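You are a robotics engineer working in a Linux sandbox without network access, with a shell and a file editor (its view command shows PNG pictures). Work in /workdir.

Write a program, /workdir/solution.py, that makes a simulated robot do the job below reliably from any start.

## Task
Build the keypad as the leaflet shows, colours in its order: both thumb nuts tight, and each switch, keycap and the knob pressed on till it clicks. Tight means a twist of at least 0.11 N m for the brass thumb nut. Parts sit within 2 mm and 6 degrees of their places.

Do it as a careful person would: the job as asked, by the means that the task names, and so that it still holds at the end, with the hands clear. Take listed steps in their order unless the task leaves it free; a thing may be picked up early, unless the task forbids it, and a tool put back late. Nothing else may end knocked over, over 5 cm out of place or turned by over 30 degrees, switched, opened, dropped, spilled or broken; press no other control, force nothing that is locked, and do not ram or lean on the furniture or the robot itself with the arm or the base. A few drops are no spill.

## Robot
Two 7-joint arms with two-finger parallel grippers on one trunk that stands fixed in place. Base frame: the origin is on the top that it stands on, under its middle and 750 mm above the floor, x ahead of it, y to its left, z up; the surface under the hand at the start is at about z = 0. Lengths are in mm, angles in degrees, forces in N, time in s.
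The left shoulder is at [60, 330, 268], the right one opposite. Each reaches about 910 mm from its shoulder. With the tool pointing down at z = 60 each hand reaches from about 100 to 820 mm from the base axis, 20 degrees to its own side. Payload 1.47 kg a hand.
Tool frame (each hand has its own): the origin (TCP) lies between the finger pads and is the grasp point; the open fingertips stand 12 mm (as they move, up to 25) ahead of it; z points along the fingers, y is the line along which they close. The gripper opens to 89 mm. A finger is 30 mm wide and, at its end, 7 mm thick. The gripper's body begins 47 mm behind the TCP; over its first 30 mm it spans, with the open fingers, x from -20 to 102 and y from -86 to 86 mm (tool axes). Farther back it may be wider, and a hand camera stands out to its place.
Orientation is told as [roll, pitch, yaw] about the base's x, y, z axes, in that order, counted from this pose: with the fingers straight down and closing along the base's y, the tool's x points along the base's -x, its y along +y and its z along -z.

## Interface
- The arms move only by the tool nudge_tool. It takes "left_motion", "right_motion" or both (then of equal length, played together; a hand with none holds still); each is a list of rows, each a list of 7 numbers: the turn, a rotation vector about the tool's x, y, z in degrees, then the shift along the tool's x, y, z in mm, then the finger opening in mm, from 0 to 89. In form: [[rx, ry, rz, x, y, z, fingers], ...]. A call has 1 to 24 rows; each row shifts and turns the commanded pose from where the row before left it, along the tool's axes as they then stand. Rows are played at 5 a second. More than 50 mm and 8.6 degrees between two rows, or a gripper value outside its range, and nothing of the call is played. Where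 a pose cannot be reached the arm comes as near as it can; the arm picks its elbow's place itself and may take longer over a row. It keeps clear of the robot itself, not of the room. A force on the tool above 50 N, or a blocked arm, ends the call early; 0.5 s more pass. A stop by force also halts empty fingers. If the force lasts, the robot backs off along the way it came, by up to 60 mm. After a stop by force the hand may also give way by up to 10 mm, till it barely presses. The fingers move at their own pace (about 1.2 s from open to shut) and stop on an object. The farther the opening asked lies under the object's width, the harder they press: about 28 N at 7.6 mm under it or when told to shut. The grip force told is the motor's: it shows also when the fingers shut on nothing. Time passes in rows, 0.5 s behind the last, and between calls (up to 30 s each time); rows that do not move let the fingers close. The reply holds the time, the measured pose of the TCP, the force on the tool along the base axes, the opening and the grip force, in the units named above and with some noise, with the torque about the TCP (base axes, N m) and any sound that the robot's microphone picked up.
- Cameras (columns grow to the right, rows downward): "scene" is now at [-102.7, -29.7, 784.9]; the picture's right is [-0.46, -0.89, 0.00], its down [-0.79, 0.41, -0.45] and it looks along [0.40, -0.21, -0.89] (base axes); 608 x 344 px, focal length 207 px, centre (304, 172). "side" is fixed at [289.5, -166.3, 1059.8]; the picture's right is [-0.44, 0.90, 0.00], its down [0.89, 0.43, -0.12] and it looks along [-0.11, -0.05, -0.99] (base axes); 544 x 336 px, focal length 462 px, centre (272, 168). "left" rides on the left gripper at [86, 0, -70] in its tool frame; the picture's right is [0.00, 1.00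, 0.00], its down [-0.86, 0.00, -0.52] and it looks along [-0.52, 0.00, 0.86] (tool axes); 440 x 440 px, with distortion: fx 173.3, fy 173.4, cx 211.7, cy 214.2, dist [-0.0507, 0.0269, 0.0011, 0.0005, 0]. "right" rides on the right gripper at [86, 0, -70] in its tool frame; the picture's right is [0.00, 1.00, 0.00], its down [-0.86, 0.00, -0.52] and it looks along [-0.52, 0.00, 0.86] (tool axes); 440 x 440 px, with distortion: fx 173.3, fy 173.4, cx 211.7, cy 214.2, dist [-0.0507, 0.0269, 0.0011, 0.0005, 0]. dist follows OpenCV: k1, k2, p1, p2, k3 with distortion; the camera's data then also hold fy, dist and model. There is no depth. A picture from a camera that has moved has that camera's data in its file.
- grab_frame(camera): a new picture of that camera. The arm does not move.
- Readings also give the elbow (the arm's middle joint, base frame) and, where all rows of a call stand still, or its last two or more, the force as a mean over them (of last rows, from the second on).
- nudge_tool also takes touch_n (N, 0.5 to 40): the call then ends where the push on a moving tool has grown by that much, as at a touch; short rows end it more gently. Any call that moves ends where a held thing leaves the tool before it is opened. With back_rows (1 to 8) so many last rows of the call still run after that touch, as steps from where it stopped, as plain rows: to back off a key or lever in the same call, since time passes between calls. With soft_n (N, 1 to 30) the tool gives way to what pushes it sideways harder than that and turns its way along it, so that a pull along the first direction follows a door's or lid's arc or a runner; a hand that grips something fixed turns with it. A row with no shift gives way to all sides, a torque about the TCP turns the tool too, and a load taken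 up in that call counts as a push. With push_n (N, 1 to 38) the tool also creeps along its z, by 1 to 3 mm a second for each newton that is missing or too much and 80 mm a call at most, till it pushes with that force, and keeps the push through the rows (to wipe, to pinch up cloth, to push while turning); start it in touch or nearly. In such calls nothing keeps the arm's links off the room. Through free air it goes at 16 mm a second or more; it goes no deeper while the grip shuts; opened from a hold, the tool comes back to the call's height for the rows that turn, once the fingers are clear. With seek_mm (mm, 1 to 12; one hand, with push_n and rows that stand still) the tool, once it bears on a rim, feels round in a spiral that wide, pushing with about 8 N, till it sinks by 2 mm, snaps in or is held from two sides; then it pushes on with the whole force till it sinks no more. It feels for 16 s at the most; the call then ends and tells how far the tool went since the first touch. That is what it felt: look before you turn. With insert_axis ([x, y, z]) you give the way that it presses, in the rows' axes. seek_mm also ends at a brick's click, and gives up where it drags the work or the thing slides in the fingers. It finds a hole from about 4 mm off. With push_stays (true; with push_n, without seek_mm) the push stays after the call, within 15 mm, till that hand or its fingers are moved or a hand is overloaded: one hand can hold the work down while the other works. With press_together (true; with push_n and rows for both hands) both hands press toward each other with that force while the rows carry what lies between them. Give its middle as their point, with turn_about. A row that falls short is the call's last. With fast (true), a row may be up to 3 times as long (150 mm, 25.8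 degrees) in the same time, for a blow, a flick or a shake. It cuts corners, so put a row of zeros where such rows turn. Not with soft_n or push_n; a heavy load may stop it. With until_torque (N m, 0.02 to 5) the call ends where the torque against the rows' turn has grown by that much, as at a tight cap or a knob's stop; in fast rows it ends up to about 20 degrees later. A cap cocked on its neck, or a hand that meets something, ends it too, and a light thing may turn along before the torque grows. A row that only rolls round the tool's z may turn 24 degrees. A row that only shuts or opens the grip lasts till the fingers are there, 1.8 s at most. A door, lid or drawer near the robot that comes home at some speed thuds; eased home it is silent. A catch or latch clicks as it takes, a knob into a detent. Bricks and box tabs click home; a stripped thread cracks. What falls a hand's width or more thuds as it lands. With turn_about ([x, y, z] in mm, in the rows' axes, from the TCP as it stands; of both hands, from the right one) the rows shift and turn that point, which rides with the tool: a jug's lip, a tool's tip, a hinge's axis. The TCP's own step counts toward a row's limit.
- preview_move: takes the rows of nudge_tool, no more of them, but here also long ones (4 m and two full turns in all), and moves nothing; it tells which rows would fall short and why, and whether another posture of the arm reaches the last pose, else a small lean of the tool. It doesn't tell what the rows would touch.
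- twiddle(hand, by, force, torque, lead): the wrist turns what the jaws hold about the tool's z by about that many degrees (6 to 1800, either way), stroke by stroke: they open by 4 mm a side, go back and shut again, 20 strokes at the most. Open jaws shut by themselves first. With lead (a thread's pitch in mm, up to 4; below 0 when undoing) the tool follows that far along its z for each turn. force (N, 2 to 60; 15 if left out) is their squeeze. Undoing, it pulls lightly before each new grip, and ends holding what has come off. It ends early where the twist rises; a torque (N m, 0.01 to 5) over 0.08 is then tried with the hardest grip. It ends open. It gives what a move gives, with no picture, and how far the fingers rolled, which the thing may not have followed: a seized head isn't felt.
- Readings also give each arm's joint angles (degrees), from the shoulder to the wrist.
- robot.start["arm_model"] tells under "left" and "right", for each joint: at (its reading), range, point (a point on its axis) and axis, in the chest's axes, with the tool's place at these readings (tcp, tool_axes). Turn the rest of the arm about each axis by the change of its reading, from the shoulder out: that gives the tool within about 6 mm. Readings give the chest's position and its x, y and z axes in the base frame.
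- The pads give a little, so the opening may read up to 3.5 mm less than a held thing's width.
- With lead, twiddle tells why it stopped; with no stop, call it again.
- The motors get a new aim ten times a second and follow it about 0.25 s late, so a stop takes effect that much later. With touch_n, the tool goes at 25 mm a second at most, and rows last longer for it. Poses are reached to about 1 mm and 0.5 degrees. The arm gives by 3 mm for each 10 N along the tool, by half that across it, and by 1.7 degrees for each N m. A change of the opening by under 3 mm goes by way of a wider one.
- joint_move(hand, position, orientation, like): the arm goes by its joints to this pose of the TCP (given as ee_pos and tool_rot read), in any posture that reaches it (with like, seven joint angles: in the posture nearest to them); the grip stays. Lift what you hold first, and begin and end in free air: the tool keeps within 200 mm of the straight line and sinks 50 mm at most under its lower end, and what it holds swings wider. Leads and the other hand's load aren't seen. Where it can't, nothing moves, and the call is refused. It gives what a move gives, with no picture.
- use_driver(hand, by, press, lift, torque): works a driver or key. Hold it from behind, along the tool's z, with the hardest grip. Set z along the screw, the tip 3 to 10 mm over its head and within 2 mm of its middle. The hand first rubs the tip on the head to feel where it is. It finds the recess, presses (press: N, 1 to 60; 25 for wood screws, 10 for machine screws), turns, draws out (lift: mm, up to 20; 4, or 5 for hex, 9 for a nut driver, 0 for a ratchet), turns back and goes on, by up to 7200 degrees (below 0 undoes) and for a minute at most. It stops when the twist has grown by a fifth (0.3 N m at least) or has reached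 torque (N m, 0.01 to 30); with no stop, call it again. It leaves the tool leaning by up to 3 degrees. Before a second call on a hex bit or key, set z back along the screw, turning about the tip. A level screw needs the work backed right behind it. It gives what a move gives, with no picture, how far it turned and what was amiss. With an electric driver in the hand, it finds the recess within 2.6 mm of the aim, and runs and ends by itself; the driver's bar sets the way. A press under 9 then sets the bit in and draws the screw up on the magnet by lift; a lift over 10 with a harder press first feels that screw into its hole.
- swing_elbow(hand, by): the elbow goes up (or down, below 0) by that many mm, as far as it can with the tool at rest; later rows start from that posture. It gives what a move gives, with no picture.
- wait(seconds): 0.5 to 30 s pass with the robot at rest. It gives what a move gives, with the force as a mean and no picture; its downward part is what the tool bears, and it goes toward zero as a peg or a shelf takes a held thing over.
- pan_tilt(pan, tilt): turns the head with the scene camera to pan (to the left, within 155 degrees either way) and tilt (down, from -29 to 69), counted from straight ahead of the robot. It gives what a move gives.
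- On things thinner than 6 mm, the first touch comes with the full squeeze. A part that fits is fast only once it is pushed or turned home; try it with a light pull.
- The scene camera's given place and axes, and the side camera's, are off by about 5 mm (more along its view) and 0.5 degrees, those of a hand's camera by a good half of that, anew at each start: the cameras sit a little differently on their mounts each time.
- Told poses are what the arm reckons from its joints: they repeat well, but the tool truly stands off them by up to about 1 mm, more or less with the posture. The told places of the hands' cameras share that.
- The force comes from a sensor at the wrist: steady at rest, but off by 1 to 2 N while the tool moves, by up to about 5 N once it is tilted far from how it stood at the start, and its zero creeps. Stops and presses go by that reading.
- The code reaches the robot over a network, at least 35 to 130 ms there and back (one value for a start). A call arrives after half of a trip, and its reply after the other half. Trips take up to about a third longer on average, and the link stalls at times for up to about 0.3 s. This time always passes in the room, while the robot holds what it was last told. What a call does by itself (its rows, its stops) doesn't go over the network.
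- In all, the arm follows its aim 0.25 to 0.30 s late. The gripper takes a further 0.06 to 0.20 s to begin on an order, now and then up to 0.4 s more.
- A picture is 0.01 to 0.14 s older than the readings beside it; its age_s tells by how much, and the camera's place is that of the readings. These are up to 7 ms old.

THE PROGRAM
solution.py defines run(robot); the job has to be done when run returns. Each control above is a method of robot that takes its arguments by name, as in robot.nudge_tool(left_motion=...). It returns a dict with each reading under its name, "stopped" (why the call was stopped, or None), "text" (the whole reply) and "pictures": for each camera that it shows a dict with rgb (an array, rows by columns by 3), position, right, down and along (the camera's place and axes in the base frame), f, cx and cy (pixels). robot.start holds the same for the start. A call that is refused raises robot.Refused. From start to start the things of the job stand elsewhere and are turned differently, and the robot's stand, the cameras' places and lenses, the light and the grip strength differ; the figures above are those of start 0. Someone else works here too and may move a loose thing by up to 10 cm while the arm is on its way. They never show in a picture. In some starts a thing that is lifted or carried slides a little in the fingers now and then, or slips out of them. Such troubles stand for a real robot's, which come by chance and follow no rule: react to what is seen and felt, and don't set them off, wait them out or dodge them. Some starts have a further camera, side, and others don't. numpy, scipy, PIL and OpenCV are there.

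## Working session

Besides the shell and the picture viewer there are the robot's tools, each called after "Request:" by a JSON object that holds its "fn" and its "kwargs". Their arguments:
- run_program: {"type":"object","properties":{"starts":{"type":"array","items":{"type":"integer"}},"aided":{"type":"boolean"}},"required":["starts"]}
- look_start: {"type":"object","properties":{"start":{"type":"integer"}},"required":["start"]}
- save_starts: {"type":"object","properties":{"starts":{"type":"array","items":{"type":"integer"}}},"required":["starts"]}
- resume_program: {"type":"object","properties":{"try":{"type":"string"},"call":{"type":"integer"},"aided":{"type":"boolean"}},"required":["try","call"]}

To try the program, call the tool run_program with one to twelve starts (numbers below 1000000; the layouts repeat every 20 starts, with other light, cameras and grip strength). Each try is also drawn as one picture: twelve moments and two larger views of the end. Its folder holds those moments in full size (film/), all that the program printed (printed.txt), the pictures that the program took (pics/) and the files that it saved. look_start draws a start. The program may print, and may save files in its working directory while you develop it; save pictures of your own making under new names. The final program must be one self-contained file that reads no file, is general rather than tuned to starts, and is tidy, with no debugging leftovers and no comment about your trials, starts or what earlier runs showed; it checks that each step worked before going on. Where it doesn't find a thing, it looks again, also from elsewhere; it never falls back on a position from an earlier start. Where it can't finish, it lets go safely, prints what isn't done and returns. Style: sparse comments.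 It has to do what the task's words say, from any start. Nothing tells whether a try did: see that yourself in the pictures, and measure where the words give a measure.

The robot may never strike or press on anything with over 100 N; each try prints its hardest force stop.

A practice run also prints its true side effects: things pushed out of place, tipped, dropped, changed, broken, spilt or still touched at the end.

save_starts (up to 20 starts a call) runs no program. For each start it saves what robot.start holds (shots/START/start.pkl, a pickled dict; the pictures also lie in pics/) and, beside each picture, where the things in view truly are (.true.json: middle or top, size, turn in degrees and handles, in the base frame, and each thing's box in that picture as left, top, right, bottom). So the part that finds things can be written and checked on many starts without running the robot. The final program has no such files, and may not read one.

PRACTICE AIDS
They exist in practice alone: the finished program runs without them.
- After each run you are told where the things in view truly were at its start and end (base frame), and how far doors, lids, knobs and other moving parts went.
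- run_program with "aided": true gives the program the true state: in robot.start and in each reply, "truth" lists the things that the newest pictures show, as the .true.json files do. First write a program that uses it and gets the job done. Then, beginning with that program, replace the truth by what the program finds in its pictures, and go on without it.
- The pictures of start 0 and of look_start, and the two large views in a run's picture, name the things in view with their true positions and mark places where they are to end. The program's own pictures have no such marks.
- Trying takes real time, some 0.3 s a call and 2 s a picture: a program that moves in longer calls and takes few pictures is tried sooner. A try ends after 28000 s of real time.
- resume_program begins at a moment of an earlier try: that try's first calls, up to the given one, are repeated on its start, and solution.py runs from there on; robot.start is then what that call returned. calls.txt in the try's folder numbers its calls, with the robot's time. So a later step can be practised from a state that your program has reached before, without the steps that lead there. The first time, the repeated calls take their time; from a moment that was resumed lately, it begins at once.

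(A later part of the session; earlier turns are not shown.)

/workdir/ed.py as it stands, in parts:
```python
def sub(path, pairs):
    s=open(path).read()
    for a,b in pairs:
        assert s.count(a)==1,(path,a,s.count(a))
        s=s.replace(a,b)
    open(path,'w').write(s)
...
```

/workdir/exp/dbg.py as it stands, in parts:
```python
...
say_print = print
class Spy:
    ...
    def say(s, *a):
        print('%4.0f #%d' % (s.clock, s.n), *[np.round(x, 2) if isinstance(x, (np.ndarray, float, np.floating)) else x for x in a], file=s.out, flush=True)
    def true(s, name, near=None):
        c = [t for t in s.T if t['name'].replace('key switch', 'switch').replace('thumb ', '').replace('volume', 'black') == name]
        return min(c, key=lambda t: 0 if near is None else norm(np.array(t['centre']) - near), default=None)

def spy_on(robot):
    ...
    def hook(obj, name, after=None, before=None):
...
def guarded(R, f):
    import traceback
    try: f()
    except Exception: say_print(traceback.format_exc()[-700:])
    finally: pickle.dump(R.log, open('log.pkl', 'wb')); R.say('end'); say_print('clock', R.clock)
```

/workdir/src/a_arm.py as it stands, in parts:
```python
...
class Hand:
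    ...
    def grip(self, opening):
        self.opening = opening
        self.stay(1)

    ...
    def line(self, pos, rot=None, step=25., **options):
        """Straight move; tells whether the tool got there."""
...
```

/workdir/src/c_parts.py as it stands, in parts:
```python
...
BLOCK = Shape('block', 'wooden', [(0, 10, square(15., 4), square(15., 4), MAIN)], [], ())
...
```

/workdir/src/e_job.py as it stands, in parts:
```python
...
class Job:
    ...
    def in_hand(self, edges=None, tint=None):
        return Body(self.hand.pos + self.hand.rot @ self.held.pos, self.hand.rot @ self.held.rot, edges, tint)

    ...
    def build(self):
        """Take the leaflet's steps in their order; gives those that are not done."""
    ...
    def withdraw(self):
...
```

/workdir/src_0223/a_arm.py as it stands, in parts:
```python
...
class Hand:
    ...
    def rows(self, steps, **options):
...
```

```bash
cd /workdir; cat exp/dbg.py fake.py exp/r4.py; cat mk.sh lg.sh lg1.sh ed.py
```

```text
import pickle, time
say_print = print
class Spy:
    """Practice wrapper: keeps truth, clock and pictures for offline checks."""
    def __init__(s, robot):
        s.r = robot; s.start = robot.start; s.Refused = robot.Refused; s.T = []; s.clock = robot.start['clock']; s.log = []; s.ev = []; s.out = open('log.txt', 'w'); s.n = 0; s.cap = 1750
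    def __getattr__(s, k):
        def call(**kw):
            try: r = getattr(s.r, k)(**kw)
            except s.Refused as e:
                s.say('REFUSED', k, {a: np.round(b).astype(int).tolist() for a, b in kw.items() if isinstance(b, list) and 'motion' not in a}, str(e)[:100]); raise
            s.n += 1; s.clock = r.get('clock', s.clock)
            if s.clock > s.cap: raise SystemError('clock cap')
            if k == 'grab_frame': s.T = r.get('truth', []); s.pic = r['pictures']['right']
            h = [l for l in r['text'].split('\n') if l.startswith(('heard', 'stopped', 'seek', 'fingers rolled'))]
            if h: s.say('  *', k, {a: b for a, b in kw.items() if not isinstance(b, list) and a != 'hand'}, r.get('right_ee_pos'), r.get('right_wrist_force'), ' | '.join(x.replace('(right hand)', '').replace('the force on the tool changed by as much as was asked', 'touch').split('; the commanded')[0][:150] for x in h))
            return r
        return call
    def say(s, *a):
        print('%4.0f #%d' % (s.clock, s.n), *[np.round(x, 2) if isinstance(x, (np.ndarray, float, np.floating)) else x for x in a], file=s.out, flush=True)
    def true(s, name, near=None):
        c = [t for t in s.T if t['name'].replace('key switch', 'switch').replace('thumb ', '').replace('volume', 'black') == name]
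        return min(c, key=lambda t: 0 if near is None else norm(np.array(t['centre']) - near), default=None)

def spy_on(robot):
    np.set_printoptions(suppress=True, linewidth=200)
    R = Spy(robot); job = Job(R); b = job.bench; h = job.hand; tag = ['']
    def hook(obj, name, after=None, before=None):
        f = getattr(obj, name)
        def g(*a, **k):
            t = time.process_time(); tag.append(name)
            if before: before(*a)
            try: r = f(*a, **k)
            finally: tag.pop()
            if after: after(r, time.process_time() - t, *a)
            return r
        setattr(obj, name, g)
    def snapped(v, t):
        R.log.append(dict(tag='/'.join(tag), pos=h.pos, rot=h.rot, q=h.joints, w=h.width, cam={k: v for k, v in R.pic.items() if k != 'rgb'}, truth=R.T, corr=b.correction.copy(), clock=R.clock,
                          held=job.held and (job.held.pos.copy(), job.held.rot, getattr(job.source, 'shape', None) and job.source.shape.name)))
    hook(b, 'snap', snapped)
    def vs(p):
        t = R.true(p.shape.name, p.pos)
        return (p.shape.name, p.pos, 'tilt', round(p.tilt), 'm', p.match, 'e', p.edge) + (('err', p.pos - t['centre'], 0 if p.shape.round else round(wrap(p.yaw - t['yaw'], 90), 1), t['tilt']) if t else ())
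    def tl(n):
        t = R.true(n); return (t['centre'], t['yaw'], t['tilt']) if t else None
    hook(b, 'explore', lambda r, t: R.say('explore', t, b.case.pos, b.case.yaw, b.case.match, b.mat.pos, b.correction, len(R.log)))
    hook(b, 'read_leaflet', lambda r, t: R.say('leaflet', t, r))
    hook(b, 'measure', lambda r, t, G: R.say('measure', t, r[0].pos, r[0].yaw, r[0].tilt, np.array([g.match for g in G]), tl('circuit board' if G[0].tint else 'switch plate')))
    hook(b, 'refit', lambda r, t, body, *a: R.say('refit', r, body.pos, body.yaw, body.tilt, body.match, tl('circuit board' if body.tint else 'switch plate')))
    hook(b, 'search', lambda r, t, *a: R.say('search', t, *a, len(R.log), ', '.join('%s %.2f %d %d' % (p.shape.name, p.credit, *p.pos[:2]) for p in b.parts)))
    hook(b, 'inspect', lambda r, t, g, *a: R.say('inspect', t, g.shape.name, len(r[1]), *(vs(r[0]) if r[0] else (None, g.pos))))
    hook(b, 'confirm', lambda r, t, p, *a: R.say('confirm', r, *vs(p)))
    hook(b, 'track_keypad', lambda r, t, *a: R.say('keypad', b.keypad.pos, b.keypad.yaw, b.keypad.match, h.flipped))
    hook(job, 'plan', lambda r, t, *a: R.say('plan', t, r[0][1].pos, 'open', r[0][0].opening, 'direct', r[0][0].direct, 'flip', r[1], 'yaw', heading(r[0][0].rot[:, 1]) - 90))
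    hook(job, 'take', lambda r, t, *a: R.say('took', h.width))
    hook(b, 'sight', lambda r, t, body, *a: R.say('sight', body.pos, body.yaw, body.match, a[2]))
    hook(h, 'fold', lambda r, t, *a: R.say('fold', *a))
    hook(h, 'push', lambda r, t, *a: R.say('  push', *a, h.pos, h.force, job.held and job.foot_height()))
    hook(job, 'release', before=lambda *a: R.say('release', h.pos, h.force, job.held and job.in_hand().pos, job.held and job.in_hand().tilt))
    def hold(r, t, *a):
        l = R.log[-1]; at = l['pos'] + l['rot'] @ job.held.pos; t = R.true(job.source.shape.name, at)
        if t: R.say('hold err', (t['centre'] - at) @ h.rot, t['tilt'])
    hook(job, 'bring', hold)
    hook(job, 'tighten', lambda r, t: R.say('tighten', r, h.pos))
    hook(job, 'set_down', before=lambda: R.say('set down'))
    hook(job, 'attempt', before=lambda *a: R.say('==', a[0]))
    globals()['print'] = lambda m, *a, **k: say_print(m, *a, **k) if k else (R.say('TROUBLE', str(m)[:130]), say_print(str(m)[:130], *a))
    fe = globals()['fit_edges']
    def fit_spy(bodies, views, reaches, *a):
        p = bodies[0].pos, bodies[0].rot; fe(bodies, views, reaches, *a)
        if len(tag) <= 2 and job.held and len(views) == 1 and not isinstance(job.source, Part): R.say('in hand', (bodies[0].pos - p[0]) @ p[1], turn_of(p[1].T @ bodies[0].rot), bodies[0].match, bodies[0].pos, tl('circuit board' if bodies[0].tint else 'switch plate'))
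    globals()['fit_edges'] = fit_spy
    return R, job

def guarded(R, f):
    import traceback
    try: f()
    except Exception: say_print(traceback.format_exc()[-700:])
    finally: pickle.dump(R.log, open('log.pkl', 'wb')); R.say('end'); say_print('clock', R.clock)
import os; os.environ['OMP_NUM_THREADS']=os.environ['OPENBLAS_NUM_THREADS']='1'
from vt import *
import sys, multiprocessing as mp, traceback
S=lib(*ALL); globals().update(S); NS=S['Job'].plan.__globals__
class Ref(Exception): pass
class Fake:
    Refused=Ref
    def __init__(s,i):
        s.start=dict(start(i),text=''); st=s.start; s.h={}
        for side in ('left','right'):
            h=Hand(s,side); s.h[side]=dict(pos=h.pos,rot=h.rot,q=h.joints,w=89.,ch=h.chain)
        s.job=None; s.n=0; s.grab=13.5; s.warn=[]; s.rolled=0
    def reply(s,text='',stopped=None):
        s.n+=1; r={'text':text,'stopped':stopped}
        for k,h in s.h.items():
            r.update({k+'_ee_pos':h['pos'],k+'_tool_rot':Rotation.from_matrix(h['rot']@TOOL_DOWN).as_euler('xyz',degrees=True),k+'_wrist_force':[0,0,0],k+'_gripper_width':h['w'],k+'_joint angles':h['q']})
        return r
    def nudge_tool(s,left_motion=None,right_motion=None,**o):
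        h=s.h['left' if left_motion else 'right']; rows=left_motion or right_motion; assert 1<=len(rows)<=24; text=''; stop=None
        for r in rows:
            assert 0<=r[6]<=89 and norm(r[3:6])<=50 and (norm(r[:3])<=8.6 or abs(r[2])<=24 and r[0]==r[1]==0),r
            h['pos']=h['pos']+h['rot']@r[3:6]; h['rot']=h['rot']@turn(r[:3]); h['w']=max(r[6],s.grab)
            if right_motion and any(r[:6]):
                q=h['ch'].solve(h['pos'],h['rot'],h['q'])
                if q is None: s.warn.append(('stall',h['pos'].round().tolist(),h['q'].round().tolist()))
                else: h['q']=q
        if 'until_torque' in o:
            s.rolled+=1
            if s.rolled%6==0: stop='torque'
        j=s.job
        if o.get('push_n',0)>1:
            if j.held is not None:
                h['pos']=h['pos']+UP*(FITS[j.source.shape.kind].home-j.foot_height())
                if j.source.shape.kind!='keycap': text='heard: snap'
            elif o['push_n']>10: text='heard: snap'
        return s.reply(text,stop)
    def joint_move(s,hand,position,orientation,like):
        h=s.h[hand]; h['pos']=np.array(position); h['rot']=Rotation.from_euler('xyz',orientation,degrees=True).as_matrix()@TOOL_DOWN; h['q']=np.array(like); return s.reply()
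    def twiddle(s,**k): return s.reply('rose to the torque')
def one(i):
    R=Fake(i); job=R.job=Job(R); b=job.bench; T=truth(i); out=[]
    yp=[t for t in T if t['name']=='switch plate'][0]['centre'][1]
    def body(t,dz=0):
        rot=spin(t['yaw'])@turn([0,t['tilt'],0]); return np.array(t['centre'])+[0,0,dz],rot
    parts=[]
    for t in T:
        n=short(t['name'])
        if n in SHAPES and not any(p.shape.name==n and norm(p.pos-t['centre'])<5 for p in parts): parts.append(Part(SHAPES[n],*body(t)))
    if not any(p.shape.kind=='knob' for p in parts): parts.append(Part(SHAPES['black knob'],[326,yp+125-320,14],np.eye(3)))
    def explore():
        b.overview(); b.case=Body([293.1,yp+125,22.8],spin(-90)); b.mat=Body([250.9,yp+125,6],spin(-90)); job.hand.wall=b.mat.at(-130,94,0)
        for p in parts: b.paint(p.pos,9,.3)
        for a in (180,270,0,60): b.look(b.case.pos,105,0,-90+a)
    b.explore=explore; b.read_leaflet=lambda:('green','red','yellow','blue','white','purple'); b.snap=lambda:type('V',(),dict(sharpness=lambda s,p:0,eye=np.ones(3),sees=lambda s,p:np.zeros(1),project=lambda s,p:0))()
    def locate_long(f):
        if f is find_board:
            t=[t for t in T if t['name']=='circuit board'][0]; o=Body(np.array(t['centre'])-[0,0,8],spin(t['yaw'])); R.grab=11.5
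        else: o=Body([199,yp,21],spin(-90)); R.grab=42
        b.measure([o]); o.match=1; return o,[]
    NS['fit_edges']=lambda *a:None
    b.locate_long=locate_long; b.scan=lambda *a:None; b.refit=b.confirm=lambda *a:True; b.track_keypad=lambda *a:None
    def find(name):
        c=[p for p in b.parts+parts if p.shape.name==name]
        if not c: c=[Part(SHAPES[name],[250,yp+350,6+SHAPES[name].height/2],np.eye(3))]; parts.append(c[0])
        p=c[0]
        if p in parts: parts.remove(p); b.parts.append(p)
        elif not p.visits: p.pos[2]=6+p.shape.height/2; out.append('shift '+name)
        p.visits+=1
        b.look(p.pos); R.grab=FITS[p.shape.kind].width; return p,[]
    b.find=find
    fold=job.hand.fold; job.hand.fold=lambda f:(out.append('fold'),fold(f))[1]
    NS['print']=lambda s:out.append(s)
    try: undone=job.build(); job.withdraw()
    except Exception: undone=traceback.format_exc()[-600:]
    return i,R.n,undone,out,R.warn[:2]
if __name__=='__main__':
    with mp.Pool(2) as P:
        for r in P.imap(one,map(int,sys.argv[1:]) if sys.argv[1:] else range(20)): print(*r)

def run(robot):
    R, job = spy_on(robot); h = job.hand
    def go():
        undone = job.build()
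        say_print('undone', undone[:1], len(undone))
        if not undone and R.n % 2:
            R.say('== inject'); name, x = 'purple keycap', HOLES[5]; shape = SHAPES[name]
            def bring(name, x):
                held = Body([-6, 0, 23.1], np.eye(3)); job.source = Part(shape, [0, 0, 0], np.eye(3))
                h.grip(27); h.travel(*job.pose_over(held, x, 62, shape)); h.line(*job.pose_over(held, x, 37, shape), step=5, touch_n=4)
                h.grip(0); job.held, h.load = held, held.pos[None]; h.sounds.clear()
                h.line(*job.pose_over(held, x, 42, shape), step=2)
            job.bring = bring
            try: job.snap_on(name, x)
            finally: say_print('inject', h.sounds)
        job.withdraw()
    guarded(R, go)
#!/bin/bash
./build.sh src/a_arm.py src/b_view.py src/c_parts.py src/d_bench.py src/e_job.py exp/dbg.py "$@"
#!/bin/bash
# lg.sh RUN PATTERN [WIDTH]
for d in $(ls -d runs/$(printf %03d $1)_* | sort -V); do echo "--- $d"; grep -E "$2" $d/log.txt | sed 's/  */ /g;s/\[ /[/g;s/ \]/]/g' | cut -c1-${3:-170}; done
#!/bin/bash
# lg1.sh RUN START FROM TO [EXCLUDE] [WIDTH]
awk -v a=$3 -v b=$4 '$1>=a && $1<=b' runs/$(printf %03d $1)_start$2/log.txt | grep -vE "${5:-^$}" | sed 's/  */ /g;s/\[ /[/g;s/ \]/]/g;s/^ //' | cut -c1-${6:-170}
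def sub(path, pairs):
    s=open(path).read()
    for a,b in pairs:
        assert s.count(a)==1,(path,a,s.count(a))
        s=s.replace(a,b)
    open(path,'w').write(s)
def between(path,a,b,new):
    s=open(path).read(); i=s.index(a); j=s.index(b,i) if b else len(s)
    open(path,'w').write(s[:i]+new+s[j:])
A,B,C,D,E=('/workdir/src/%s.py'%n for n in ('a_arm','b_view','c_parts','d_bench','e_job'))
```

```bash
cd /workdir; cat src/b_view.py
```

```text
# ---------------------------------------------------------------- the camera

class View:
    """One picture of the hand camera. All views share the correction of its mount."""
    MOUNT = np.array([86., 0., -70.])
    AXES = np.array([[0, 1, 0], [-.8572, 0, -.515], [-.515, 0, .8572]]).T

    def __init__(self, picture, pos, rot, opening, correction):
        self.rgb = picture['rgb'].astype(np.float32)
        self.focal = np.array([picture['f'], picture.get('fy', picture['f'])])
        self.centre = np.array([picture['cx'], picture['cy']])
        self.dist = np.array(picture.get('dist', np.zeros(5)), float)
        self.pos, self.rot, self.correction = pos, rot, correction
        self.free = np.full(self.rgb.shape[:2], 255, np.uint8)
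        tip, half = tip_ahead(opening), opening / 2
        finger = [[x, half + y, tip - z] for x in (-17, 17) for y, z in ((-.5, -1), (9, -1), (-.5, 35), (17, 30))]
        link = [[x, half + y, tip - z] for x in (-17, 17) for y, z in ((-5, 33), (20, 30), (38, 60), (38, 75), (-25, 75))]
        for outline, side in product((finger, link), (-1, 1)):
            self.hide(pos + (np.array(outline) * [1, side, 1]) @ rot.T)
        self.free[int(self.project(pos + rot @ [33, 0, -47])[1]):] = 0

    def hide(self, points):
        cv2.fillConvexPoly(self.free, cv2.convexHull(np.int32(self.project(points).round())), 0)

    @property
    def eye(self):
        return self.pos + self.rot @ (self.MOUNT + self.correction[:3])

    @property
    def axes(self):
        return self.rot @ self.AXES @ turn(self.correction[3:])

    def project(self, points):
        local = (points - self.eye) @ self.axes
        x, y = np.moveaxis(np.clip(local[..., :2] / np.maximum(local[..., 2:], 1), -2.5, 2.5), -1, 0)
        k1, k2, p1, p2, k3 = self.dist
        r2 = x * x + y * y
        gain = 1 + r2 * (k1 + r2 * (k2 + r2 * k3))
        return self.centre + self.focal * np.stack([x * gain + 2 * p1 * x * y + p2 * (r2 + 2 * x * x),
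                                                    y * gain + 2 * p2 * x * y + p1 * (r2 + 2 * y * y)], -1)

    def sample(self, pixels, image=None):
        image = self.rgb if image is None else image
        grid = np.float32(pixels).reshape(len(pixels), -1, 2)
        return cv2.remap(image, grid, None, cv2.INTER_LINEAR).reshape(pixels.shape[:-1] + image.shape[2:])

    def sees(self, pixels):
        return self.sample(pixels, self.free) == 255

    def sharpness(self, points):
        """Pixels per mm, discounted for a slanting look."""
        rays = points - self.eye
        return self.focal[0] * rays[..., 2] ** 2 / norm(rays) ** 3


def grid(origin, across, along, size, step=1.):
    """Points of a plane patch: rows run across, columns along."""
    rows, columns = (np.arange(0, length, step) for length in size)
    return origin + rows[:, None, None] * across + columns[:, None] * along


def mosaic(views, points):
    """Colours at the points, each from the views that see it best."""
    total, weights = np.zeros(points.shape, np.float32), np.full(points.shape[:-1], 1e-20, np.float32)
    for view in views:
        pixels = view.project(points)
        weight = view.sees(pixels) * view.sharpness(points) ** 12
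        total += weight[..., None] * view.sample(pixels)
        weights += weight
    return total / weights[..., None]


def blueness(rgb):
    return (rgb[..., 2] - rgb[..., 0]) / (rgb.sum(-1) + 60)


def greenness(rgb):
    return (rgb[..., 1] - np.maximum(rgb[..., 0], rgb[..., 2])) / (rgb.sum(-1) + 60)


def paleness(rgb):
    return np.log(rgb.min(-1) + 30) / 6


def locate(image, points, boxes, yaws, allowed=True):
    """Best place of a pattern of weighted boxes (x, y, length, width, weight): score, position, yaw."""
    step, best = norm(points[0, 1] - points[0, 0]), (-np.inf,)
    reach = max(np.hypot(abs(x) + length / 2, abs(y) + width / 2) for x, y, length, width, _ in boxes) // step * step + step
    span = np.arange(-reach, reach + step / 2, step)
    for yaw in yaws:
        local = np.stack(np.meshgrid(span, span, indexing='ij'), -1) @ spin(yaw)[:2, :2]
        kernel = np.zeros(local.shape[:2], np.float32)
        for x, y, length, width, weight in boxes:
            cover = np.clip((np.array([length, width]) / 2 - abs(local - [x, y])) / step + .5, 0, 1).prod(-1)
            kernel += weight * cover / cover.sum()
        score = np.where(allowed, cv2.filter2D(image, -1, kernel, borderType=cv2.BORDER_REPLICATE), -1)
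        peak = np.unravel_index(score.argmax(), score.shape)
        if score[peak] > best[0]:
            best = score[peak], points[peak], yaw
    return best


# ---------------------------------------------------------------- the long parts, by their edges

RIM, PRINT, FINE_PRINT = range(3)


def box_edges(x, y, length, width, z, spacing=8., inward=False, kind=RIM):
    """Points on a rectangle, each with the normal that leads out of the material and the kind of its edge."""
    rows = []
    for axis, side in product((0, 1), (-1, 1)):
        half = np.array([length, width]) / 2
        for along in np.linspace(-1, 1, max(2, int(2 * half[1 - axis] / spacing))) * max(.3, half[1 - axis] - 3.5):
            normal = side * np.eye(3)[axis]
            rows.append(np.r_[[x, y, z] + half[axis] * normal + along * np.eye(3)[1 - axis], -normal if inward else normal, kind])
    return np.array(rows)


def printed_ring(x, radius):
    normals = [spin(angle)[:, 0] for angle in range(0, 360, 30)]
    return np.array([[*([x, 0, 0] + radius * normal), *-normal, PRINT] for normal in normals])


class Body:
    """Something rigid with a pose. The long parts have x along the row of keys, toward the knob."""

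    def __init__(self, pos, rot, edges=None, tint=None):
        self.pos, self.rot, self.edges, self.tint = np.array(pos, float), rot, edges, tint
        self.match, self.plain_reach = 0., 2.

    def at(self, *local):
        return self.pos + self.rot @ local

    def covers(self, points, length, width):
        return np.all(abs((points - self.pos) @ spin(self.yaw))[..., :2] < [length / 2, width / 2], -1)

    @property
    def yaw(self):
        return heading(self.rot[:, 0])

    @property
    def tilt(self):
        return tilt_of(self.rot[:, 2])

    def within(self, frame):
        """This pose in the axes of another body, or of the hand."""
        return Body((self.pos - frame.pos) @ frame.rot, frame.rot.T @ self.rot)

    def tool_for(self, pos, rot):
        """Where the tool must be to bring this pose, given in its axes, to that one."""
        rot = rot @ self.rot.T
        return pos - rot @ self.pos, rot

    def moved(self, change):
        return self.pos + change[:3], turn(change[3:]) @ self.rot

    def trace(self, view, reach):
        """Look for print and for the edges that face away from the camera: their model points, pixels and normals."""
        points, normals = self.pos + self.edges[:, :3] @ self.rot.T, self.edges[:, 3:6] @ self.rot.T
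        pixels = view.project(points)
        along = view.project(points + .2 * np.cross(self.rot[:, 2], normals)) - pixels
        along /= norm(along)[:, None] + 1e-9
        across = along[:, ::-1] * [1, -1]
        across *= np.sign(np.sum((view.project(points + .2 * normals) - pixels) * across, 1))[:, None]
        offsets = np.arange(-reach - 1, reach + 1.01, .25)
        patch = pixels[:, None, None] + offsets[:, None, None] * across[:, None, None] + np.c_[[-1, 0, 1]] * along[:, None, None]
        colours = view.sample(patch).mean(2)
        if self.tint and reach > self.plain_reach:
            slope = 400 * (self.tint(colours[:, :-6]) - self.tint(colours[:, 6:]))
        else:
            slope = norm(colours[:, :-6] - colours[:, 6:])
        peak = slope[:, 1:-1].argmax(1) + 1
        before, top, after = (slope[np.arange(len(peak)), peak + i] for i in (-1, 0, 1))
        offset = offsets[peak + 3] + .125 * (before - after) / np.minimum(before - 2 * top + after, -1e-6)
        rays = points - view.eye
        kinds, sharpness = self.edges[:, 6], view.sharpness(points)
        shown = (kinds != RIM) | (np.sum(rays * normals, 1) / norm(rays) > -.04)
        shown &= view.sees(patch).all((1, 2)) & np.where(kinds == FINE_PRINT, (sharpness > .55) & (reach <= 3), sharpness > .2)
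        found = shown & (top >= np.maximum(before, after)) & (top > 10)
        return self.edges[found, :3], (pixels + offset[:, None] * across)[found], across[found], shown.sum()


LEVEL, FREE, FIXED = np.array([1, 1, 0, 0, 0, 1.]), np.ones(6), np.zeros(6)


def fit_edges(bodies, views, reaches, slack=LEVEL, mount_slack=FIXED):
    """Move the bodies, and the camera's mount if it has slack, till their edges lie on those in the pictures."""
    correction = views[0].correction
    for reach in reaches:
        traces = [(i, view, *body.trace(view, reach)) for i, body in enumerate(bodies) for view in views]
        first = correction.copy()
        scale = np.r_[np.tile(slack * [10, 10, 10, 8, 8, 8], len(bodies)), mount_slack * [4, 4, 4, .7, .7, .7]]
        loose = scale > 0

        def unpack(values):
            changes = np.zeros(len(scale))
            changes[loose] = values * scale[loose]
            correction[:] = first + changes[-6:]
            return [body.moved(change) for body, change in zip(bodies, changes.reshape(-1, 6))]

        def misses(values):
            poses = unpack(values)
            return [np.sum((view.project(poses[i][0] + points @ poses[i][1].T) - pixels) * normals, 1)
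                    for i, view, points, pixels, normals, _ in traces]

        values = least_squares(lambda values: np.concatenate(misses(values) + [.3 * values]), np.zeros(loose.sum()),
                               loss='cauchy', f_scale=reach / 4, max_nfev=8).x
        close = [np.sum(abs(miss) < .6) for miss in misses(values)]
        for i, (body, pose) in enumerate(zip(bodies, unpack(values))):
            own = slice(i * len(views), (i + 1) * len(views))
            body.pos, body.rot = pose
            body.match = sum(close[own]) / max(20, sum(trace[-1] for trace in traces[own]))


STUD, ENCODER, HOLES = 93., 58.9, -65.8 + 19.02 * np.arange(6)
LENGTH, WIDTH, BOARD_THICK, PLATE_THICK, MAT_Z, SLAB_Z = 210., 42., 1.6, 5., 6., 22.8
MAT_SIZE = 660., 170.
CASE_EDGES = box_edges(0, 0, 214, 44, 0)
BOARD_EDGES = np.vstack([box_edges(0, 0, LENGTH - .4, WIDTH - .4, 0), *(printed_ring(x, 5.85) for x in (-STUD, STUD)),
                         box_edges(45.6, -13.3, 8.8, 8.8, 0, 3, True, FINE_PRINT),
                         *(box_edges(x, 11.6, 4, 2.3, 0, 8, True, FINE_PRINT) for x in HOLES)])
PLATE_EDGES = np.vstack([box_edges(0, 0, LENGTH, WIDTH, 0), *(box_edges(x, 0, 14, 14, 0, 4, True) for x in (*HOLES, ENCODER))])


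def table(z, step):
    return grid(np.array([40., -800., z]), *np.eye(3)[:2], (420, 1120), step)


def find_case(views):
    points = table(SLAB_Z, 3.)
    score, pos, yaw = locate(blueness(mosaic(views, points)), points, [(0, 0, 206, 36, 1), (0, 25, 206, 6, -.5), (0, -25, 206, 6, -.5)],
                             range(-130, -49, 2))
    return Body(pos, spin(yaw), CASE_EDGES, blueness), score


def find_mat(views, case):
    points = table(MAT_Z, 2.)
    sides = [(0, y, 640, 6, w) for y, w in ((-82, 1), (82, 1), (-88, -1), (88, -1))]
    ends = [(x, 0, 6, 160, w) for x, w in ((-327, 1), (327, 1), (-333, -1), (333, -1))]
    score, pos, yaw = locate(paleness(mosaic(views, points)), points, sides + ends, case.yaw + np.arange(-6, 7),
                             case.covers(points, MAT_SIZE[0] - LENGTH, MAT_SIZE[1] - WIDTH))
    return Body(pos, spin(yaw), box_edges(0, 0, *MAT_SIZE, 0, 20), paleness), score


def find_plate(views):
    pattern = [(x, y, 11, width, weight) for x in (*HOLES, ENCODER) for y, width, weight in ((0, 11, -2), (13, 10, 1), (-13, 10, 1))]
    pattern += [(x + 9.5, 0, 3, 11, 2) for x in HOLES] + [(x, 0, 11, 11, -12 / 7) for x in (*HOLES, ENCODER)]
    finds = []
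    for z in (21, 11):
        points = table(z, 2.)
        finds.append(locate(paleness(mosaic(views, points)), points, pattern, range(-180, 180, 3)))
    _, pos, yaw = max(finds, key=lambda find: find[0])
    return [Body(pos, spin(yaw), PLATE_EDGES)]


def find_board(views):
    """The board both ways round, each placed by the end that would be the encoder's, since the other may be hidden."""
    points = table(12, 3.)
    green = np.clip(greenness(mosaic(views, points)), 0, .08)
    pattern = [(0, 0, LENGTH, WIDTH, 1), (0, 0, 240, 72, -.5), (100, 0, 10, WIDTH, .15), (110, 0, 10, WIDTH, -.15)]
    _, pos, yaw = locate(green, points, pattern, range(0, 360, 3))
    _, other, back = locate(green, points, pattern, range(yaw + 177, yaw + 184, 3))
    return [Body(pos, spin(yaw), BOARD_EDGES, greenness), Body(other, spin(back), BOARD_EDGES, greenness)]
```

```bash
cd /workdir; cat src/c_parts.py; cat vt.py t12.py
```

```text
# ---------------------------------------------------------------- the small parts, by drawing and comparing

HUES = {'red': 0, 'yellow': 43, 'green': 135, 'blue': 218, 'purple': 275}
COLOURS = [*HUES, 'white']
MAIN, DARK, LIGHT = np.eye(3)
UPRIGHT = np.array([1, 1, 1, 0, 0, 1.])
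SURE = .7


def square(half, other=None):
    return np.array([[1, 1], [-1, 1], [-1, -1], [1, -1]]) * [half, other or half]


def disc(radius):
    return np.array([spin(angle)[:2, 0] for angle in range(0, 360, 24)]) * radius * 1.007


def ring(point, radius):
    return point + np.insert(disc(radius), 2, 0, 1)


def kernel(size):
    return cv2.getStructuringElement(cv2.MORPH_ELLIPSE, (size, size))


class Shape:
    """A stack of tapered prisms (z, z, outline, outline, paint) with flat marks (z, outline, paint) on its ends."""

    def __init__(self, kind, colour, layers, marks, rests):
        self.kind, self.colour, self.rests = kind, colour, rests
        self.name = f'{colour} {kind}'
        self.round = len(layers[0][2]) > 4
        self.height = max(layer[1] for layer in layers)
        self.width = 2 * max(layer[2].max() for layer in layers)
        faces = []
        for z0, z1, low, high, paint in layers:
            low, high = np.insert(low, 2, z0, 1), np.insert(high, 2, z1, 1)
            walls = [np.array([low[i - 1], low[i], high[i], high[i - 1]]) for i in range(len(low))]
            faces += [(face, paint, (z0 + z1) / 2) for face in (*walls, high, low[::-1])]
        for z, outline, paint in marks:
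            faces.append((np.insert(outline if z else outline[::-1], 2, z, 1), paint, z or -1))
        self.points = np.vstack([face for face, _, _ in faces]) - UP * self.height / 2
        self.starts = np.cumsum([0] + [len(face) for face, _, _ in faces])
        self.normals = np.array([np.cross(face[1] - face[0], face[2] - face[1]) for face, _, _ in faces])
        self.normals /= norm(self.normals)[:, None]
        self.paints = 255 * np.array([paint for _, paint, _ in faces])
        self.levels = np.array([level for _, _, level in faces]) - self.height / 2

    def depth(self, rot):
        """How far it reaches under its middle."""
        return -(self.points @ rot[2]).min()


def switch(colour):
    stem = [(11.3, 15.2, bar, bar, MAIN) for bar in (square(2.1, .6), square(.6, 2.1))]
    return Shape('switch', colour, [(0, 1, square(5.9), square(6.8), DARK), (1, 5.4, square(6.8), square(6.8), DARK),
                                    (5.4, 6.2, square(7.5), square(7.5), MAIN), (6.2, 10.7, square(7.5), square(6.5), MAIN),
                                    (10.7, 11.3, square(3.35), square(3.35), DARK), *stem], [], (78, 105, 137))


def keycap(colour):
    bars, slant = [square(3.75, .45), square(.45, 3.75)], spin(45)[:2, :2]
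    symbol = {'green': [(disc(3.05), LIGHT)], 'red': [(square(2.8), LIGHT)], 'purple': [(square(2.7) @ slant, LIGHT)],
              'blue': [(disc(3.5), LIGHT), (disc(2.05), MAIN)], 'yellow': [(bar, DARK) for bar in bars],
              'white': [(bar @ slant, DARK) for bar in bars]}[colour]
    return Shape('keycap', colour, [(0, 10.3, square(9), square(8.2), MAIN), (10.3, 12, square(8.2), square(6.8), MAIN)],
                 [(12, *mark) for mark in symbol], (95, 180))


SHAPES = {shape.name: shape for shape in [
    *map(switch, COLOURS), *map(keycap, COLOURS),
    Shape('nut', 'brass', [(0, 3, disc(5.6), disc(5.6), MAIN), (3, 11, disc(7.6), disc(7.6), MAIN)],
          [(z, disc(2.55), DARK) for z in (0, 11)], (90, 180)),
    Shape('knob', 'black', [(0, 16, disc(10.3), disc(10.3), MAIN)], [(0, disc(3.2), DARK)], (90,))]}
BLOCK = Shape('block', 'wooden', [(0, 10, square(15., 4), square(15., 4), MAIN)], [], ())


class Patch:
    """The window of a view around a point."""
    ZOOM = 4
    BALL = np.array([point / norm(point) for point in np.array(list(product((-1, 0, 1), repeat=3))) if point.any()])

    def __init__(self, view, point, mat, radius=18):
        self.view, self.eye = view, view.eye
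        ball = view.project(point + radius * self.BALL)
        self.corner = ball.min(0).round()
        width, height = np.clip(ball.max(0) - self.corner + 1, 8, 90).astype(int)
        pixels = self.corner + np.stack(np.meshgrid(np.arange(width), np.arange(height)), -1)
        self.rgb = cv2.GaussianBlur(view.sample(pixels), (5, 5), .7)
        self.ramp = np.float32(3 * (pixels - self.corner) / [width, height])
        self.free = np.float32(view.sees(pixels))
        window = self.filled(cv2.convexHull(np.float32(ball))[:, 0])
        self.weight = (window * self.free).ravel()
        self.shown = self.weight.sum() / max(1, window.sum())
        self.spread = max(1.5, np.sqrt(window.sum()) / 13)
        self.light = max(40., np.percentile(self.rgb.mean(-1), 70))
        half = np.array(MAT_SIZE) / 2
        rim = np.clip(((point - mat.pos) @ mat.rot)[:2] + disc(45), -half, half)
        on_mat = cv2.GaussianBlur(self.filled(view.project(mat.pos + rim @ mat.rot.T[:2])), (5, 5), 1)
        self.zones = [zone for zone in (on_mat, 1 - on_mat) if zone.max() > .01]
        self.blank = self.robust(self.rgb - self.backdrop(self.free))

    def filled(self, outline):
        canvas = np.zeros(self.free.shape, np.float32)
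        return cv2.fillPoly(canvas, [np.int32((outline - self.corner) * 16)], 1, shift=4)

    def backdrop(self, weight):
        """The smooth ground, on and off the mat, continued from the weighted pixels."""
        ground = 0
        for zone in self.zones:
            sums = np.dstack([self.rgb, np.ones_like(zone)]) * (weight * zone ** 2)[..., None]
            sums = cv2.GaussianBlur(sums, (0, 0), self.spread) + 1e-3 * sums.mean((0, 1)) + 1e-9
            ground = ground + zone[..., None] * sums[..., :3] / sums[..., 3:]
        return ground

    def robust(self, miss):
        miss = miss.reshape(-1, 3) / self.light
        miss = miss - .5 * (miss @ np.full((3, 1), 1 / 3, np.float32))
        return miss * (self.weight / (1 + np.einsum('ij,ij->i', miss, miss) / .02) ** .25)[:, None]

    def draw(self, shape, pos, rot):
        """How much of each pixel each paint covers, and which way the main paint faces there."""
        pixels = self.view.project(pos + shape.points @ rot.T)
        pixels = np.int32(((pixels - self.corner + .5) * self.ZOOM - .5) * 16)
        eye = (self.eye - pos) @ rot
        facing = np.einsum('ij,ij->i', eye - shape.points[shape.starts[:-1]], shape.normals) > 0
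        slopes = (127 * (shape.normals @ rot.T + 1) * shape.paints[:, :1] / 255).tolist()
        paints = shape.paints.tolist()
        height, width = self.free.shape
        canvas = np.zeros((2, height * self.ZOOM, width * self.ZOOM, 3), np.uint8)
        for i in np.argsort(-abs(shape.levels - eye[2]), kind='stable'):
            if facing[i]:
                outline = pixels[shape.starts[i]:shape.starts[i + 1]]
                cv2.fillConvexPoly(canvas[0], outline, paints[i], shift=4)
                cv2.fillConvexPoly(canvas[1], outline, slopes[i], shift=4)
        return [cv2.GaussianBlur(np.float32(cv2.resize(layer, (width, height), interpolation=cv2.INTER_AREA)) / 255, (7, 7), 1)
                for layer in canvas]

    def compare(self, shape, pos, rot):
        """Misses between the picture and the part at this pose, lit as suits it best; also its main colour."""
        cover, slope = self.draw(shape, pos, rot)
        rest = np.clip(1 - cover.sum(-1), 0, 1)
        own = (self.rgb - rest[..., None] * self.backdrop(rest ** 6 * self.free)).reshape(-1, 3)
        terms = np.dstack([cover, 2 * slope - cover[..., :1], cover[..., :1] * self.ramp]).reshape(-1, 8)
        terms[:, 3:] -= terms[:, :1] * terms[:, 3:].sum(0) / (terms[:, 0].sum() + 1e-3)
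        main = {'black': .4, 'white': 1.3}.get(shape.colour, 1)
        usual = self.light * np.array([[main], [.4], [1.5], *[[0]] * 5])
        trust = np.array([[1e-3 if main == 1 else 2], [2], [.5], *[[.3]] * 3, [1], [1]])
        weighted = terms.T * self.weight
        colours = np.linalg.solve(weighted @ terms + np.diagflat(trust), weighted @ own + trust * usual)
        odd = .2 * np.sqrt(trust) * (colours - usual) / self.light
        miss = own - np.float32(terms @ colours)
        if shape.colour == 'brass':  # metal gleams unevenly, so only its tint can be foretold
            tint = np.float32(colours[0] / norm(colours[0]))
            miss -= .85 * terms[:, :1] * np.outer(miss @ tint, tint)
        return np.vstack([self.robust(miss), odd]), colours, rest

    def outline(self, rest):
        """Contrast across a silhouette, on its fainter sides."""
        rows, columns = np.indices(rest.shape)
        middle = [np.average(index, weights=1.001 - rest) for index in (rows, columns)]
        sectors = np.floor(np.arctan2(rows - middle[0], columns - middle[1]) * 4 / np.pi) % 8
        bands = [(rest > low) & (rest < high) & (self.free > 0) for low, high in ((.03, .3), (.7, .97))]
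        steps = [norm(np.subtract(*(self.rgb[band & (sectors == i)].mean(0) for band in bands)))
                 for i in range(8) if all((band & (sectors == i)).any() for band in bands)]
        return np.percentile(steps or [0], 20) / self.light


class Part(Body):
    """A small part; its position is the middle of its axis."""

    def __init__(self, shape, pos, rot):
        super().__init__(pos, rot)
        self.shape, self.edge, self.contrast, self.visits = shape, 0., 0., 0

    @property
    def credit(self):
        return self.match * min(1, self.edge / .2)

    def misses(self, patches, change=FIXED):
        pos, rot = self.moved(change)
        return np.concatenate([patch.compare(self.shape, pos, rot)[0] for patch in patches]).ravel()

    def rate(self, patches):
        """Note what is left unexplained in the windows, and the share of its own pixels' detail that the part explains."""
        misses, self.colours, self.rests = zip(*(patch.compare(self.shape, self.pos, self.rot) for patch in patches))
        self.cost = sum(np.sum(miss ** 2) for miss in misses)
        masks = [rest.ravel() < .97 for rest in self.rests]
        left = sum(np.sum(miss[:len(mask)][mask] ** 2) for miss, mask in zip(misses, masks))
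        self.match = 1 - left / sum(np.sum(patch.blank[mask] ** 2) + 1e-6 for patch, mask in zip(patches, masks))
        return self

    def fit(self, patches, slack, rounds=6):
        probes = np.diag(slack * [.4, .4, .4, 3, 3, 3])[slack > 0]
        misses = self.misses(patches)
        for _ in range(rounds):
            slopes = np.array([self.misses(patches, probe) - self.misses(patches, -probe) for probe in probes]) / 2
            gram = slopes @ slopes.T
            step = -np.linalg.solve(gram + (.004 * np.trace(gram) + 1e-9) * np.eye(len(probes)), slopes @ misses)
            trials = [(self.misses(patches, gain * step @ probes), gain) for gain in (1, 2.2)]
            better, gain = min(trials, key=lambda trial: trial[0] @ trial[0])
            if better @ better >= misses @ misses:
                break
            misses, (self.pos, self.rot) = better, self.moved(gain * step @ probes)
            if abs(gain * step).max() < .2:
                break
        return self.rate(patches)


def patches_at(views, point, mat, count):
    patches = [Patch(view, point, mat) for view in sorted(views, key=lambda view: -view.sharpness(point))
               if view.sharpness(point) > .3 and view.sees(view.project(point[None]))[0]]
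    return [patch for patch in patches if patch.shown > .6][:count]


def chroma(rgb):
    """Hue and saturation as a vector."""
    hue, saturation, _ = cv2.cvtColor(np.float32([[rgb]]), cv2.COLOR_RGB2HSV)[0, 0]
    return saturation * spin(hue)[:2, 0]


def colour_name(rgb):
    """Name of the strongest colour among white-balanced pixels; None where all are grey."""
    rgb = rgb.reshape(-1, 3)
    strength = np.ptp(rgb, axis=1) / (rgb.max(1) + 20)
    tint = chroma(rgb[strength >= np.percentile(strength, 70)].mean(0))
    return min(HUES, key=lambda name: abs(wrap(heading(tint) - HUES[name]))) if norm(tint) > .38 else None


def bulk_map(image, known, on_mat):
    """Contrast of whatever is thicker than a line against the mat or the table under it."""
    contrast = np.full(known.shape, .3, np.float32)
    for zone in map(np.uint8, (on_mat, ~on_mat)):
        inside = (known & (cv2.erode(zone, kernel(7)) > 0))[..., None]
        sums = cv2.blur(cv2.blur(np.dstack([image, np.ones_like(contrast)]) * inside, (45, 45)), (45, 45))
        filled = np.where(inside, image, sums[..., :3] / (sums[..., 3:] + 1e-6))
        backdrop = np.float32(cv2.medianBlur(np.uint8(filled.clip(0, 255)), 45))
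        miss = (image - backdrop) / (backdrop.mean(-1, keepdims=True) + 30)
        contrast = np.minimum(contrast, norm(miss - .5 * miss.mean(-1, keepdims=True)) + 1 - cv2.dilate(zone, kernel(9)))
    return cv2.morphologyEx(cv2.morphologyEx(contrast * known, cv2.MORPH_CLOSE, kernel(5)), cv2.MORPH_OPEN, kernel(7))


def floor_at(mat, points, margin=0):
    return MAT_Z * mat.covers(points, *np.add(MAT_SIZE, 2 * margin))


def may_lean(part, mat):
    return part.match < SURE or floor_at(mat, part.pos, 12) != floor_at(mat, part.pos, -6)


def recognise(views, spot, mat, white, thorough):
    """The part that best explains what the views show at a spot; only a thorough search tries tipped poses."""
    patches = patches_at(views, spot, mat, 3 if thorough else 2)
    if not patches:
        return None
    view = patches[0].view
    colour = colour_name(view.sample(view.project(grid(spot - [6, 6, 0], *np.eye(3)[:2], (13, 13)))) / white)
    names = [f'{colour or "white"} {kind}' for kind in ('switch', 'keycap')]
    shapes = [SHAPES[name] for name in names + {'yellow': ['brass nut'], None: ['black knob']}.get(colour, [])]

    def guess(shape, point, rot, seen):
        z = floor_at(mat, point) + shape.depth(rot)
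        return Part(shape, point + (view.eye - point) * (z - point[2]) / (view.eye[2] - point[2]), rot).rate(seen)

    def doubt(part):
        foot = part.pos[2] - part.shape.depth(part.rot)
        hover = min(abs(foot - floor_at(mat, part.pos, margin)) for margin in (-6, 4))
        return part.cost * (1 + .08 * (part.tilt > 1) + .1 * np.clip(hover - 1.2, 0, 2))

    def best(parts, count):
        return sorted(parts, key=doubt)[:count]

    def around(point, step):
        return [point + [x, y, 0] for x, y in product((-step, 0, step), repeat=2)]

    def resting(shape, tilt, centre):
        """The best fit of a shape that lies with about that tilt."""
        yaws = range(0, 360, 20) if tilt % 180 else range(0, 1 if shape.round else 90, 15)
        rots = [spin(yaw) @ turn([0, tilt, 0]) for yaw in yaws]
        seeds = [guess(shape, point, rot, patches[:1]) for i, point in enumerate(around(centre, 4)) for rot in rots[i % 2::2] or rots]
        seeds = best([seed.rate(patches[:2]) for seed in best(seeds, 12)], 3)
        seed, = best([seed.fit(patches[:2], LEVEL, 3) for seed in seeds], 1)
        return seed.fit(patches, FREE if tilt else UPRIGHT, 9)

    finds = []
    for shape in shapes:
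        seed, = best([guess(shape, point, spin(20), patches[:1]) for point in around(spot, 4)], 1)
        seed, = best([guess(shape, seed.pos, spin(yaw), patches[:1]) for yaw in range(0, 1 if shape.round else 90, 15)], 1)
        finds.append(seed.fit(patches[:1], LEVEL).fit(patches, UPRIGHT if len(patches) > 1 else LEVEL))
    if colour in (None, 'yellow', 'red'):
        seed, = best([guess(BLOCK, point, spin(mat.yaw + 90), patches[:1]) for point in around(spot, 6)], 1)
        if seed.fit(patches, LEVEL).match > .55:
            finds.append(seed)
    part, = best(finds, 1)
    if thorough and (may_lean(part, mat) or part.shape.kind == 'nut'):
        tries = [resting(shape, tilt, spot) for shape in shapes for tilt in (0, 25, *shape.rests)]
        finds += [part for part in tries if not .1 < part.tilt < 12]
    part, = best(finds, 1)
    part.edge = np.mean([patch.outline(rest) for patch, rest in zip(patches, part.rests)])
    return part
from tools import *
import time
def lib(*names):
    S={}; exec(''.join(open(f'/workdir/src/{n}.py').read() for n in names),S); return {k:v for k,v in S.items() if not k.startswith('__')}
SETS=(22,23,24,25,26,27,29,30,35,38)
def views(S,s,corr=None):
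    L=data(19,s); corr=np.zeros(6) if corr is None else corr
    for l in L: l['v']=S['View'](l['pic'],l['pos'],l['rot'],l['w'],corr)
    return L,corr
def tru(L,name):
    for l in L:
        for t in l['truth']:
            if t['name']==name: return t
def things(L):
    T=[]
    for l in L:
        for t in l['truth']:
            if t['size'][0]<50 and not any(u['name']==t['name'] and np.linalg.norm(np.subtract(u['centre'],t['centre']))<4 for u in T): T.append(t)
    return T
def short(n): return n.replace('key switch','switch').replace('thumb ','').replace('volume','black').rstrip('2')
def show(S,part,patches,k=3):
    ims=[]
    for p in patches:
        c,sl=p.draw(part.shape,part.pos,part.rot); m,col,_=p.compare(part.shape,part.pos,part.rot)
        r=np.abs(m.ravel()[:p.rgb.size].reshape(p.rgb.shape))*900
        ims.append(np.vstack([up(p.rgb,k),up(sl*255+c[...,2:]*255+(1-c.sum(-1,keepdims=True))*60,k),up(r,k)]))
    return ims

def setup(S,s):
    cal=pickle.load(open('/workdir/tmp/cal19.pkl','rb'))
    L,corr=views(S,s,cal[s]-[0,0,.35,0,0,0]); V=[l['v'] for l in L]; yp=tru(L,'switch plate')['centre'][1]
    white=np.median(S['mosaic'](V[:5],S['grid'](np.array([170,yp-200,6.]),*np.eye(3)[:2],(160,650),4)).reshape(-1,3),0); white/=white.mean()
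    return L,V,yp,white,S['Body']([250.9,yp+125,6],S['spin'](-90))

ALL=('a_arm','b_view','c_parts','d_bench','e_job')
def runlog(S,run,s):
    L=data(run,s)
    corr=L[-1]['corr'].copy()
    for l in L: l['v']=S['View'](l['pic'],l['pos'],l['rot'],l['w'],corr)
    return L
import os; os.environ['OMP_NUM_THREADS']=os.environ['OPENBLAS_NUM_THREADS']='1'
from vt import *
import sys, multiprocessing as mp
cv2.setNumThreads(1)
S=lib(*ALL); globals().update(S)
C=pickle.load(open('tmp/cases.pkl','rb'))
def one(a):
    i,k=a; c=C[i]; t=c['t']; V=[View(*v) for v in c['views']]; mat=Body([250.9,c['my'],6],spin(-90))
    d=np.random.default_rng(i*10+k).normal(size=2)*2
    t0=time.process_time(); p=recognise(V,np.array([*np.add(t['centre'][:2],d),11.]),mat,c['white'],True); dt=time.process_time()-t0
    tilt=t['tilt']; e=norm((p.pos-t['centre'])[:2])
    te=abs(p.tilt-tilt)
    if 'nut' in t['name']: te=min(te,abs(180-p.tilt-tilt)) if tilt>20 else te
    ok=p.shape.name==short(t['name']) and te<14 and e<3
    return ok,dt,(c['id'],short(t['name']),tilt,'->',p.shape.name,round(p.tilt),round(float(e),1),round(float(p.match),2),round(float(p.cost),2))
jobs=[(i,k) for i,c in enumerate(C) for k in range(int(sys.argv[1]) if c['t']['tilt']>8 else int(sys.argv[2]))]
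with mp.Pool(2) as P: R=P.map(one,jobs,1)
for ok,dt,m in R:
    if not ok: print(*m)
print(sum(r[0] for r in R),len(R),'time',np.mean([r[1] for r in R]),max(r[1] for r in R))
```

```bash
cd /workdir
python3 - <<'E'
from ed import *
sub('fake.py',[("k+'_wrist_force':[0,0,0],","k+'_wrist_force':[0,0,0],k+'_torque':[0,0,s.tq],"),
("s.rolled=0","s.rolled=0; s.tq=0"),
("        j=s.job\n","        j=s.job; s.tq=s.tq+.05 if abs(rows[0][2]-8)<.3 and len(rows)==1 else 0\n"),
("project=lambda s,p:0))()","project=lambda s,p:0,hide=lambda s,p:0))()"),
("    NS['fit_edges']=lambda *a:None\n","    NS['fit_edges']=lambda bs,*a:[setattr(o,'match',1) for o in bs]; job.slide_in=lambda v:0\n")])
sub('exp/dbg.py',[("s.n += 1; s.clock","s.force = np.array(r.get('right_wrist_force', s.force)); s.tq = r.get('right_torque', s.tq)\n            s.n += 1; s.clock"),
("s.n = 0; s.cap","s.force = s.tq = np.zeros(3); s.n = 0; s.cap"),
("h.pos, h.force, job.held and job.foot","h.pos, R.force, job.held and job.foot"),
("h.pos, h.force, job.held and job.in_hand","h.pos, R.force, job.held and job.in_hand"),
("    hook(job, 'set_down'","""    hook(h, 'roll_to', lambda r, t, *a: 'tighten' in tag and R.say('  roll', r, h.joints[6], round(h.twist, 3), h.width, R.force))
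    hook(job, 'slide_in', lambda r, t, *a: R.say('slide', r, t))
    hook(b, 'stray', lambda r, t: R.say('stray', r, b.energy, (R.true(job.source.shape.name) or {}).get('centre')))
    hook(job, 'recover', before=lambda: job.held and R.say('recover', h.width, h.pos))
    hook(job, 'set_down'""")])
E
time python3 fake.py 2>&1 | cut -c1-260; time python3 t12.py 2 1 | cut -c1-150
```

```text
0 423 [] ['fold'] []
1 427 [] ['fold'] []
2 420 [] ['fold'] []
3 444 [] ['fold', 'shift blue switch', 'fold'] []
4 442 [] ['fold', 'shift blue switch'] []
5 441 [] ['fold', 'shift brass nut'] []
6 457 [] ['fold', 'shift white switch', 'shift purple keycap'] []
7 447 [] ['fold', 'shift brass nut'] []
8 423 [] ['fold'] []
9 429 [] ['fold'] []
10 418 [] ['fold'] []
11 437 [] ['fold', 'shift yellow keycap'] []
12 426 [] ['fold'] []
13 422 [] ['fold', 'fold', 'fold'] []
14 444 [] ['fold', 'shift brass nut'] []
15 488 [] ['fold', 'fold', 'the red switch: no free way for the arm', 'shift red switch', 'fold', 'shift green keycap', 'shift yellow keycap'] []
16 435 [] ['fold', 'shift yellow keycap'] []
17 441 [] ['fold'] []
18 435 [] ['fold', 'shift green keycap'] []
19 421 [] ['fold'] []
(19, 25) brass nut 90 -> brass nut 25 1.5 0.59 7.97
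(19, 26) white switch 105 -> white keycap 52 6.5 0.65 5.21
(19, 27) brass nut 43 -> brass nut 154 1.3 0.79 4.87
(24, 45, 528) brass nut 90 -> brass nut 0 2.2 0.41 17.73
(24, 45, 'search', 181) brass nut 90 -> brass nut 0 2.2 0.45 14.22
(24, 45, 'search', 411) brass nut 90 -> brass nut 0 2.5 0.45 12.75
(24, 45, 'search', 411) brass nut 90 -> brass nut 0 2.5 0.44 14.57
(24, 45, 'search', 565) brass nut 90 -> brass nut 0 2.0 0.49 17.13
(24, 45, 'search', 729) brass nut 90 -> brass nut 0 2.2 0.47 9.94
(24, 47, 411) brass nut 41 -> brass nut 27 2.6 0.64 6.6
(24, 47, 411) brass nut 41 -> brass nut 161 1.6 0.63 3.22
(24, 47, 'search', 663) yellow switch 76 -> brass nut 53 5.8 0.75 9.46
(24, 54, 482) brass nut 90 -> brass nut 43 3.1 0.62 11.71
(24, 54, 482) brass nut 90 -> brass nut 42 3.0 0.6 11.28
(24, 54, 752) brass nut 90 -> brass nut 24 1.1 0.62 12.01
165 180 time 2.9605099793388896 7.4173830559999985
real	2m49.990s
user	5m30.263s
sys	0m0.321s

real	4m29.618s
user	8m53.468s
sys	0m0.603s
```

```bash
cd /workdir; cat > exp/r5.py <<'E'

def run(robot):
    R, job = spy_on(robot); h = job.hand; b = job.bench
    snap, seen, todo = b.snap, Counter(), {'yellow switch', 'blue keycap'}
    recover = job.recover
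    def rec():
        if job.held and job.source and not getattr(rec, 'own', 0) and (h.width < 8 or job.slides): todo.clear()
        rec.own = 0; recover()
    job.recover = rec
    def dropping():
        name = job.held and isinstance(job.source, Part) and job.source.shape.name
        if name in todo and h.firm:
            seen[name] += 1
            if seen[name] == 2 or R.n % 2:
                todo.discard(name); R.say('TEST DROP', name, seen[name], job.in_hand().pos); rec.own = 1
                h.line(h.aim + np.array([(R.n % 5 - 2) * 6., (R.n % 3 - 1) * 6., 0]))
                h.grip(30); h.grip(0)
        return snap()
    b.snap = dropping
    def go():
        undone = job.build()
        say_print('undone', undone[:1], len(undone))
        job.withdraw()
    guarded(R, go)
E
./mk.sh exp/r5.py; python3 -c "import solution"
```

```text
(no output)
```

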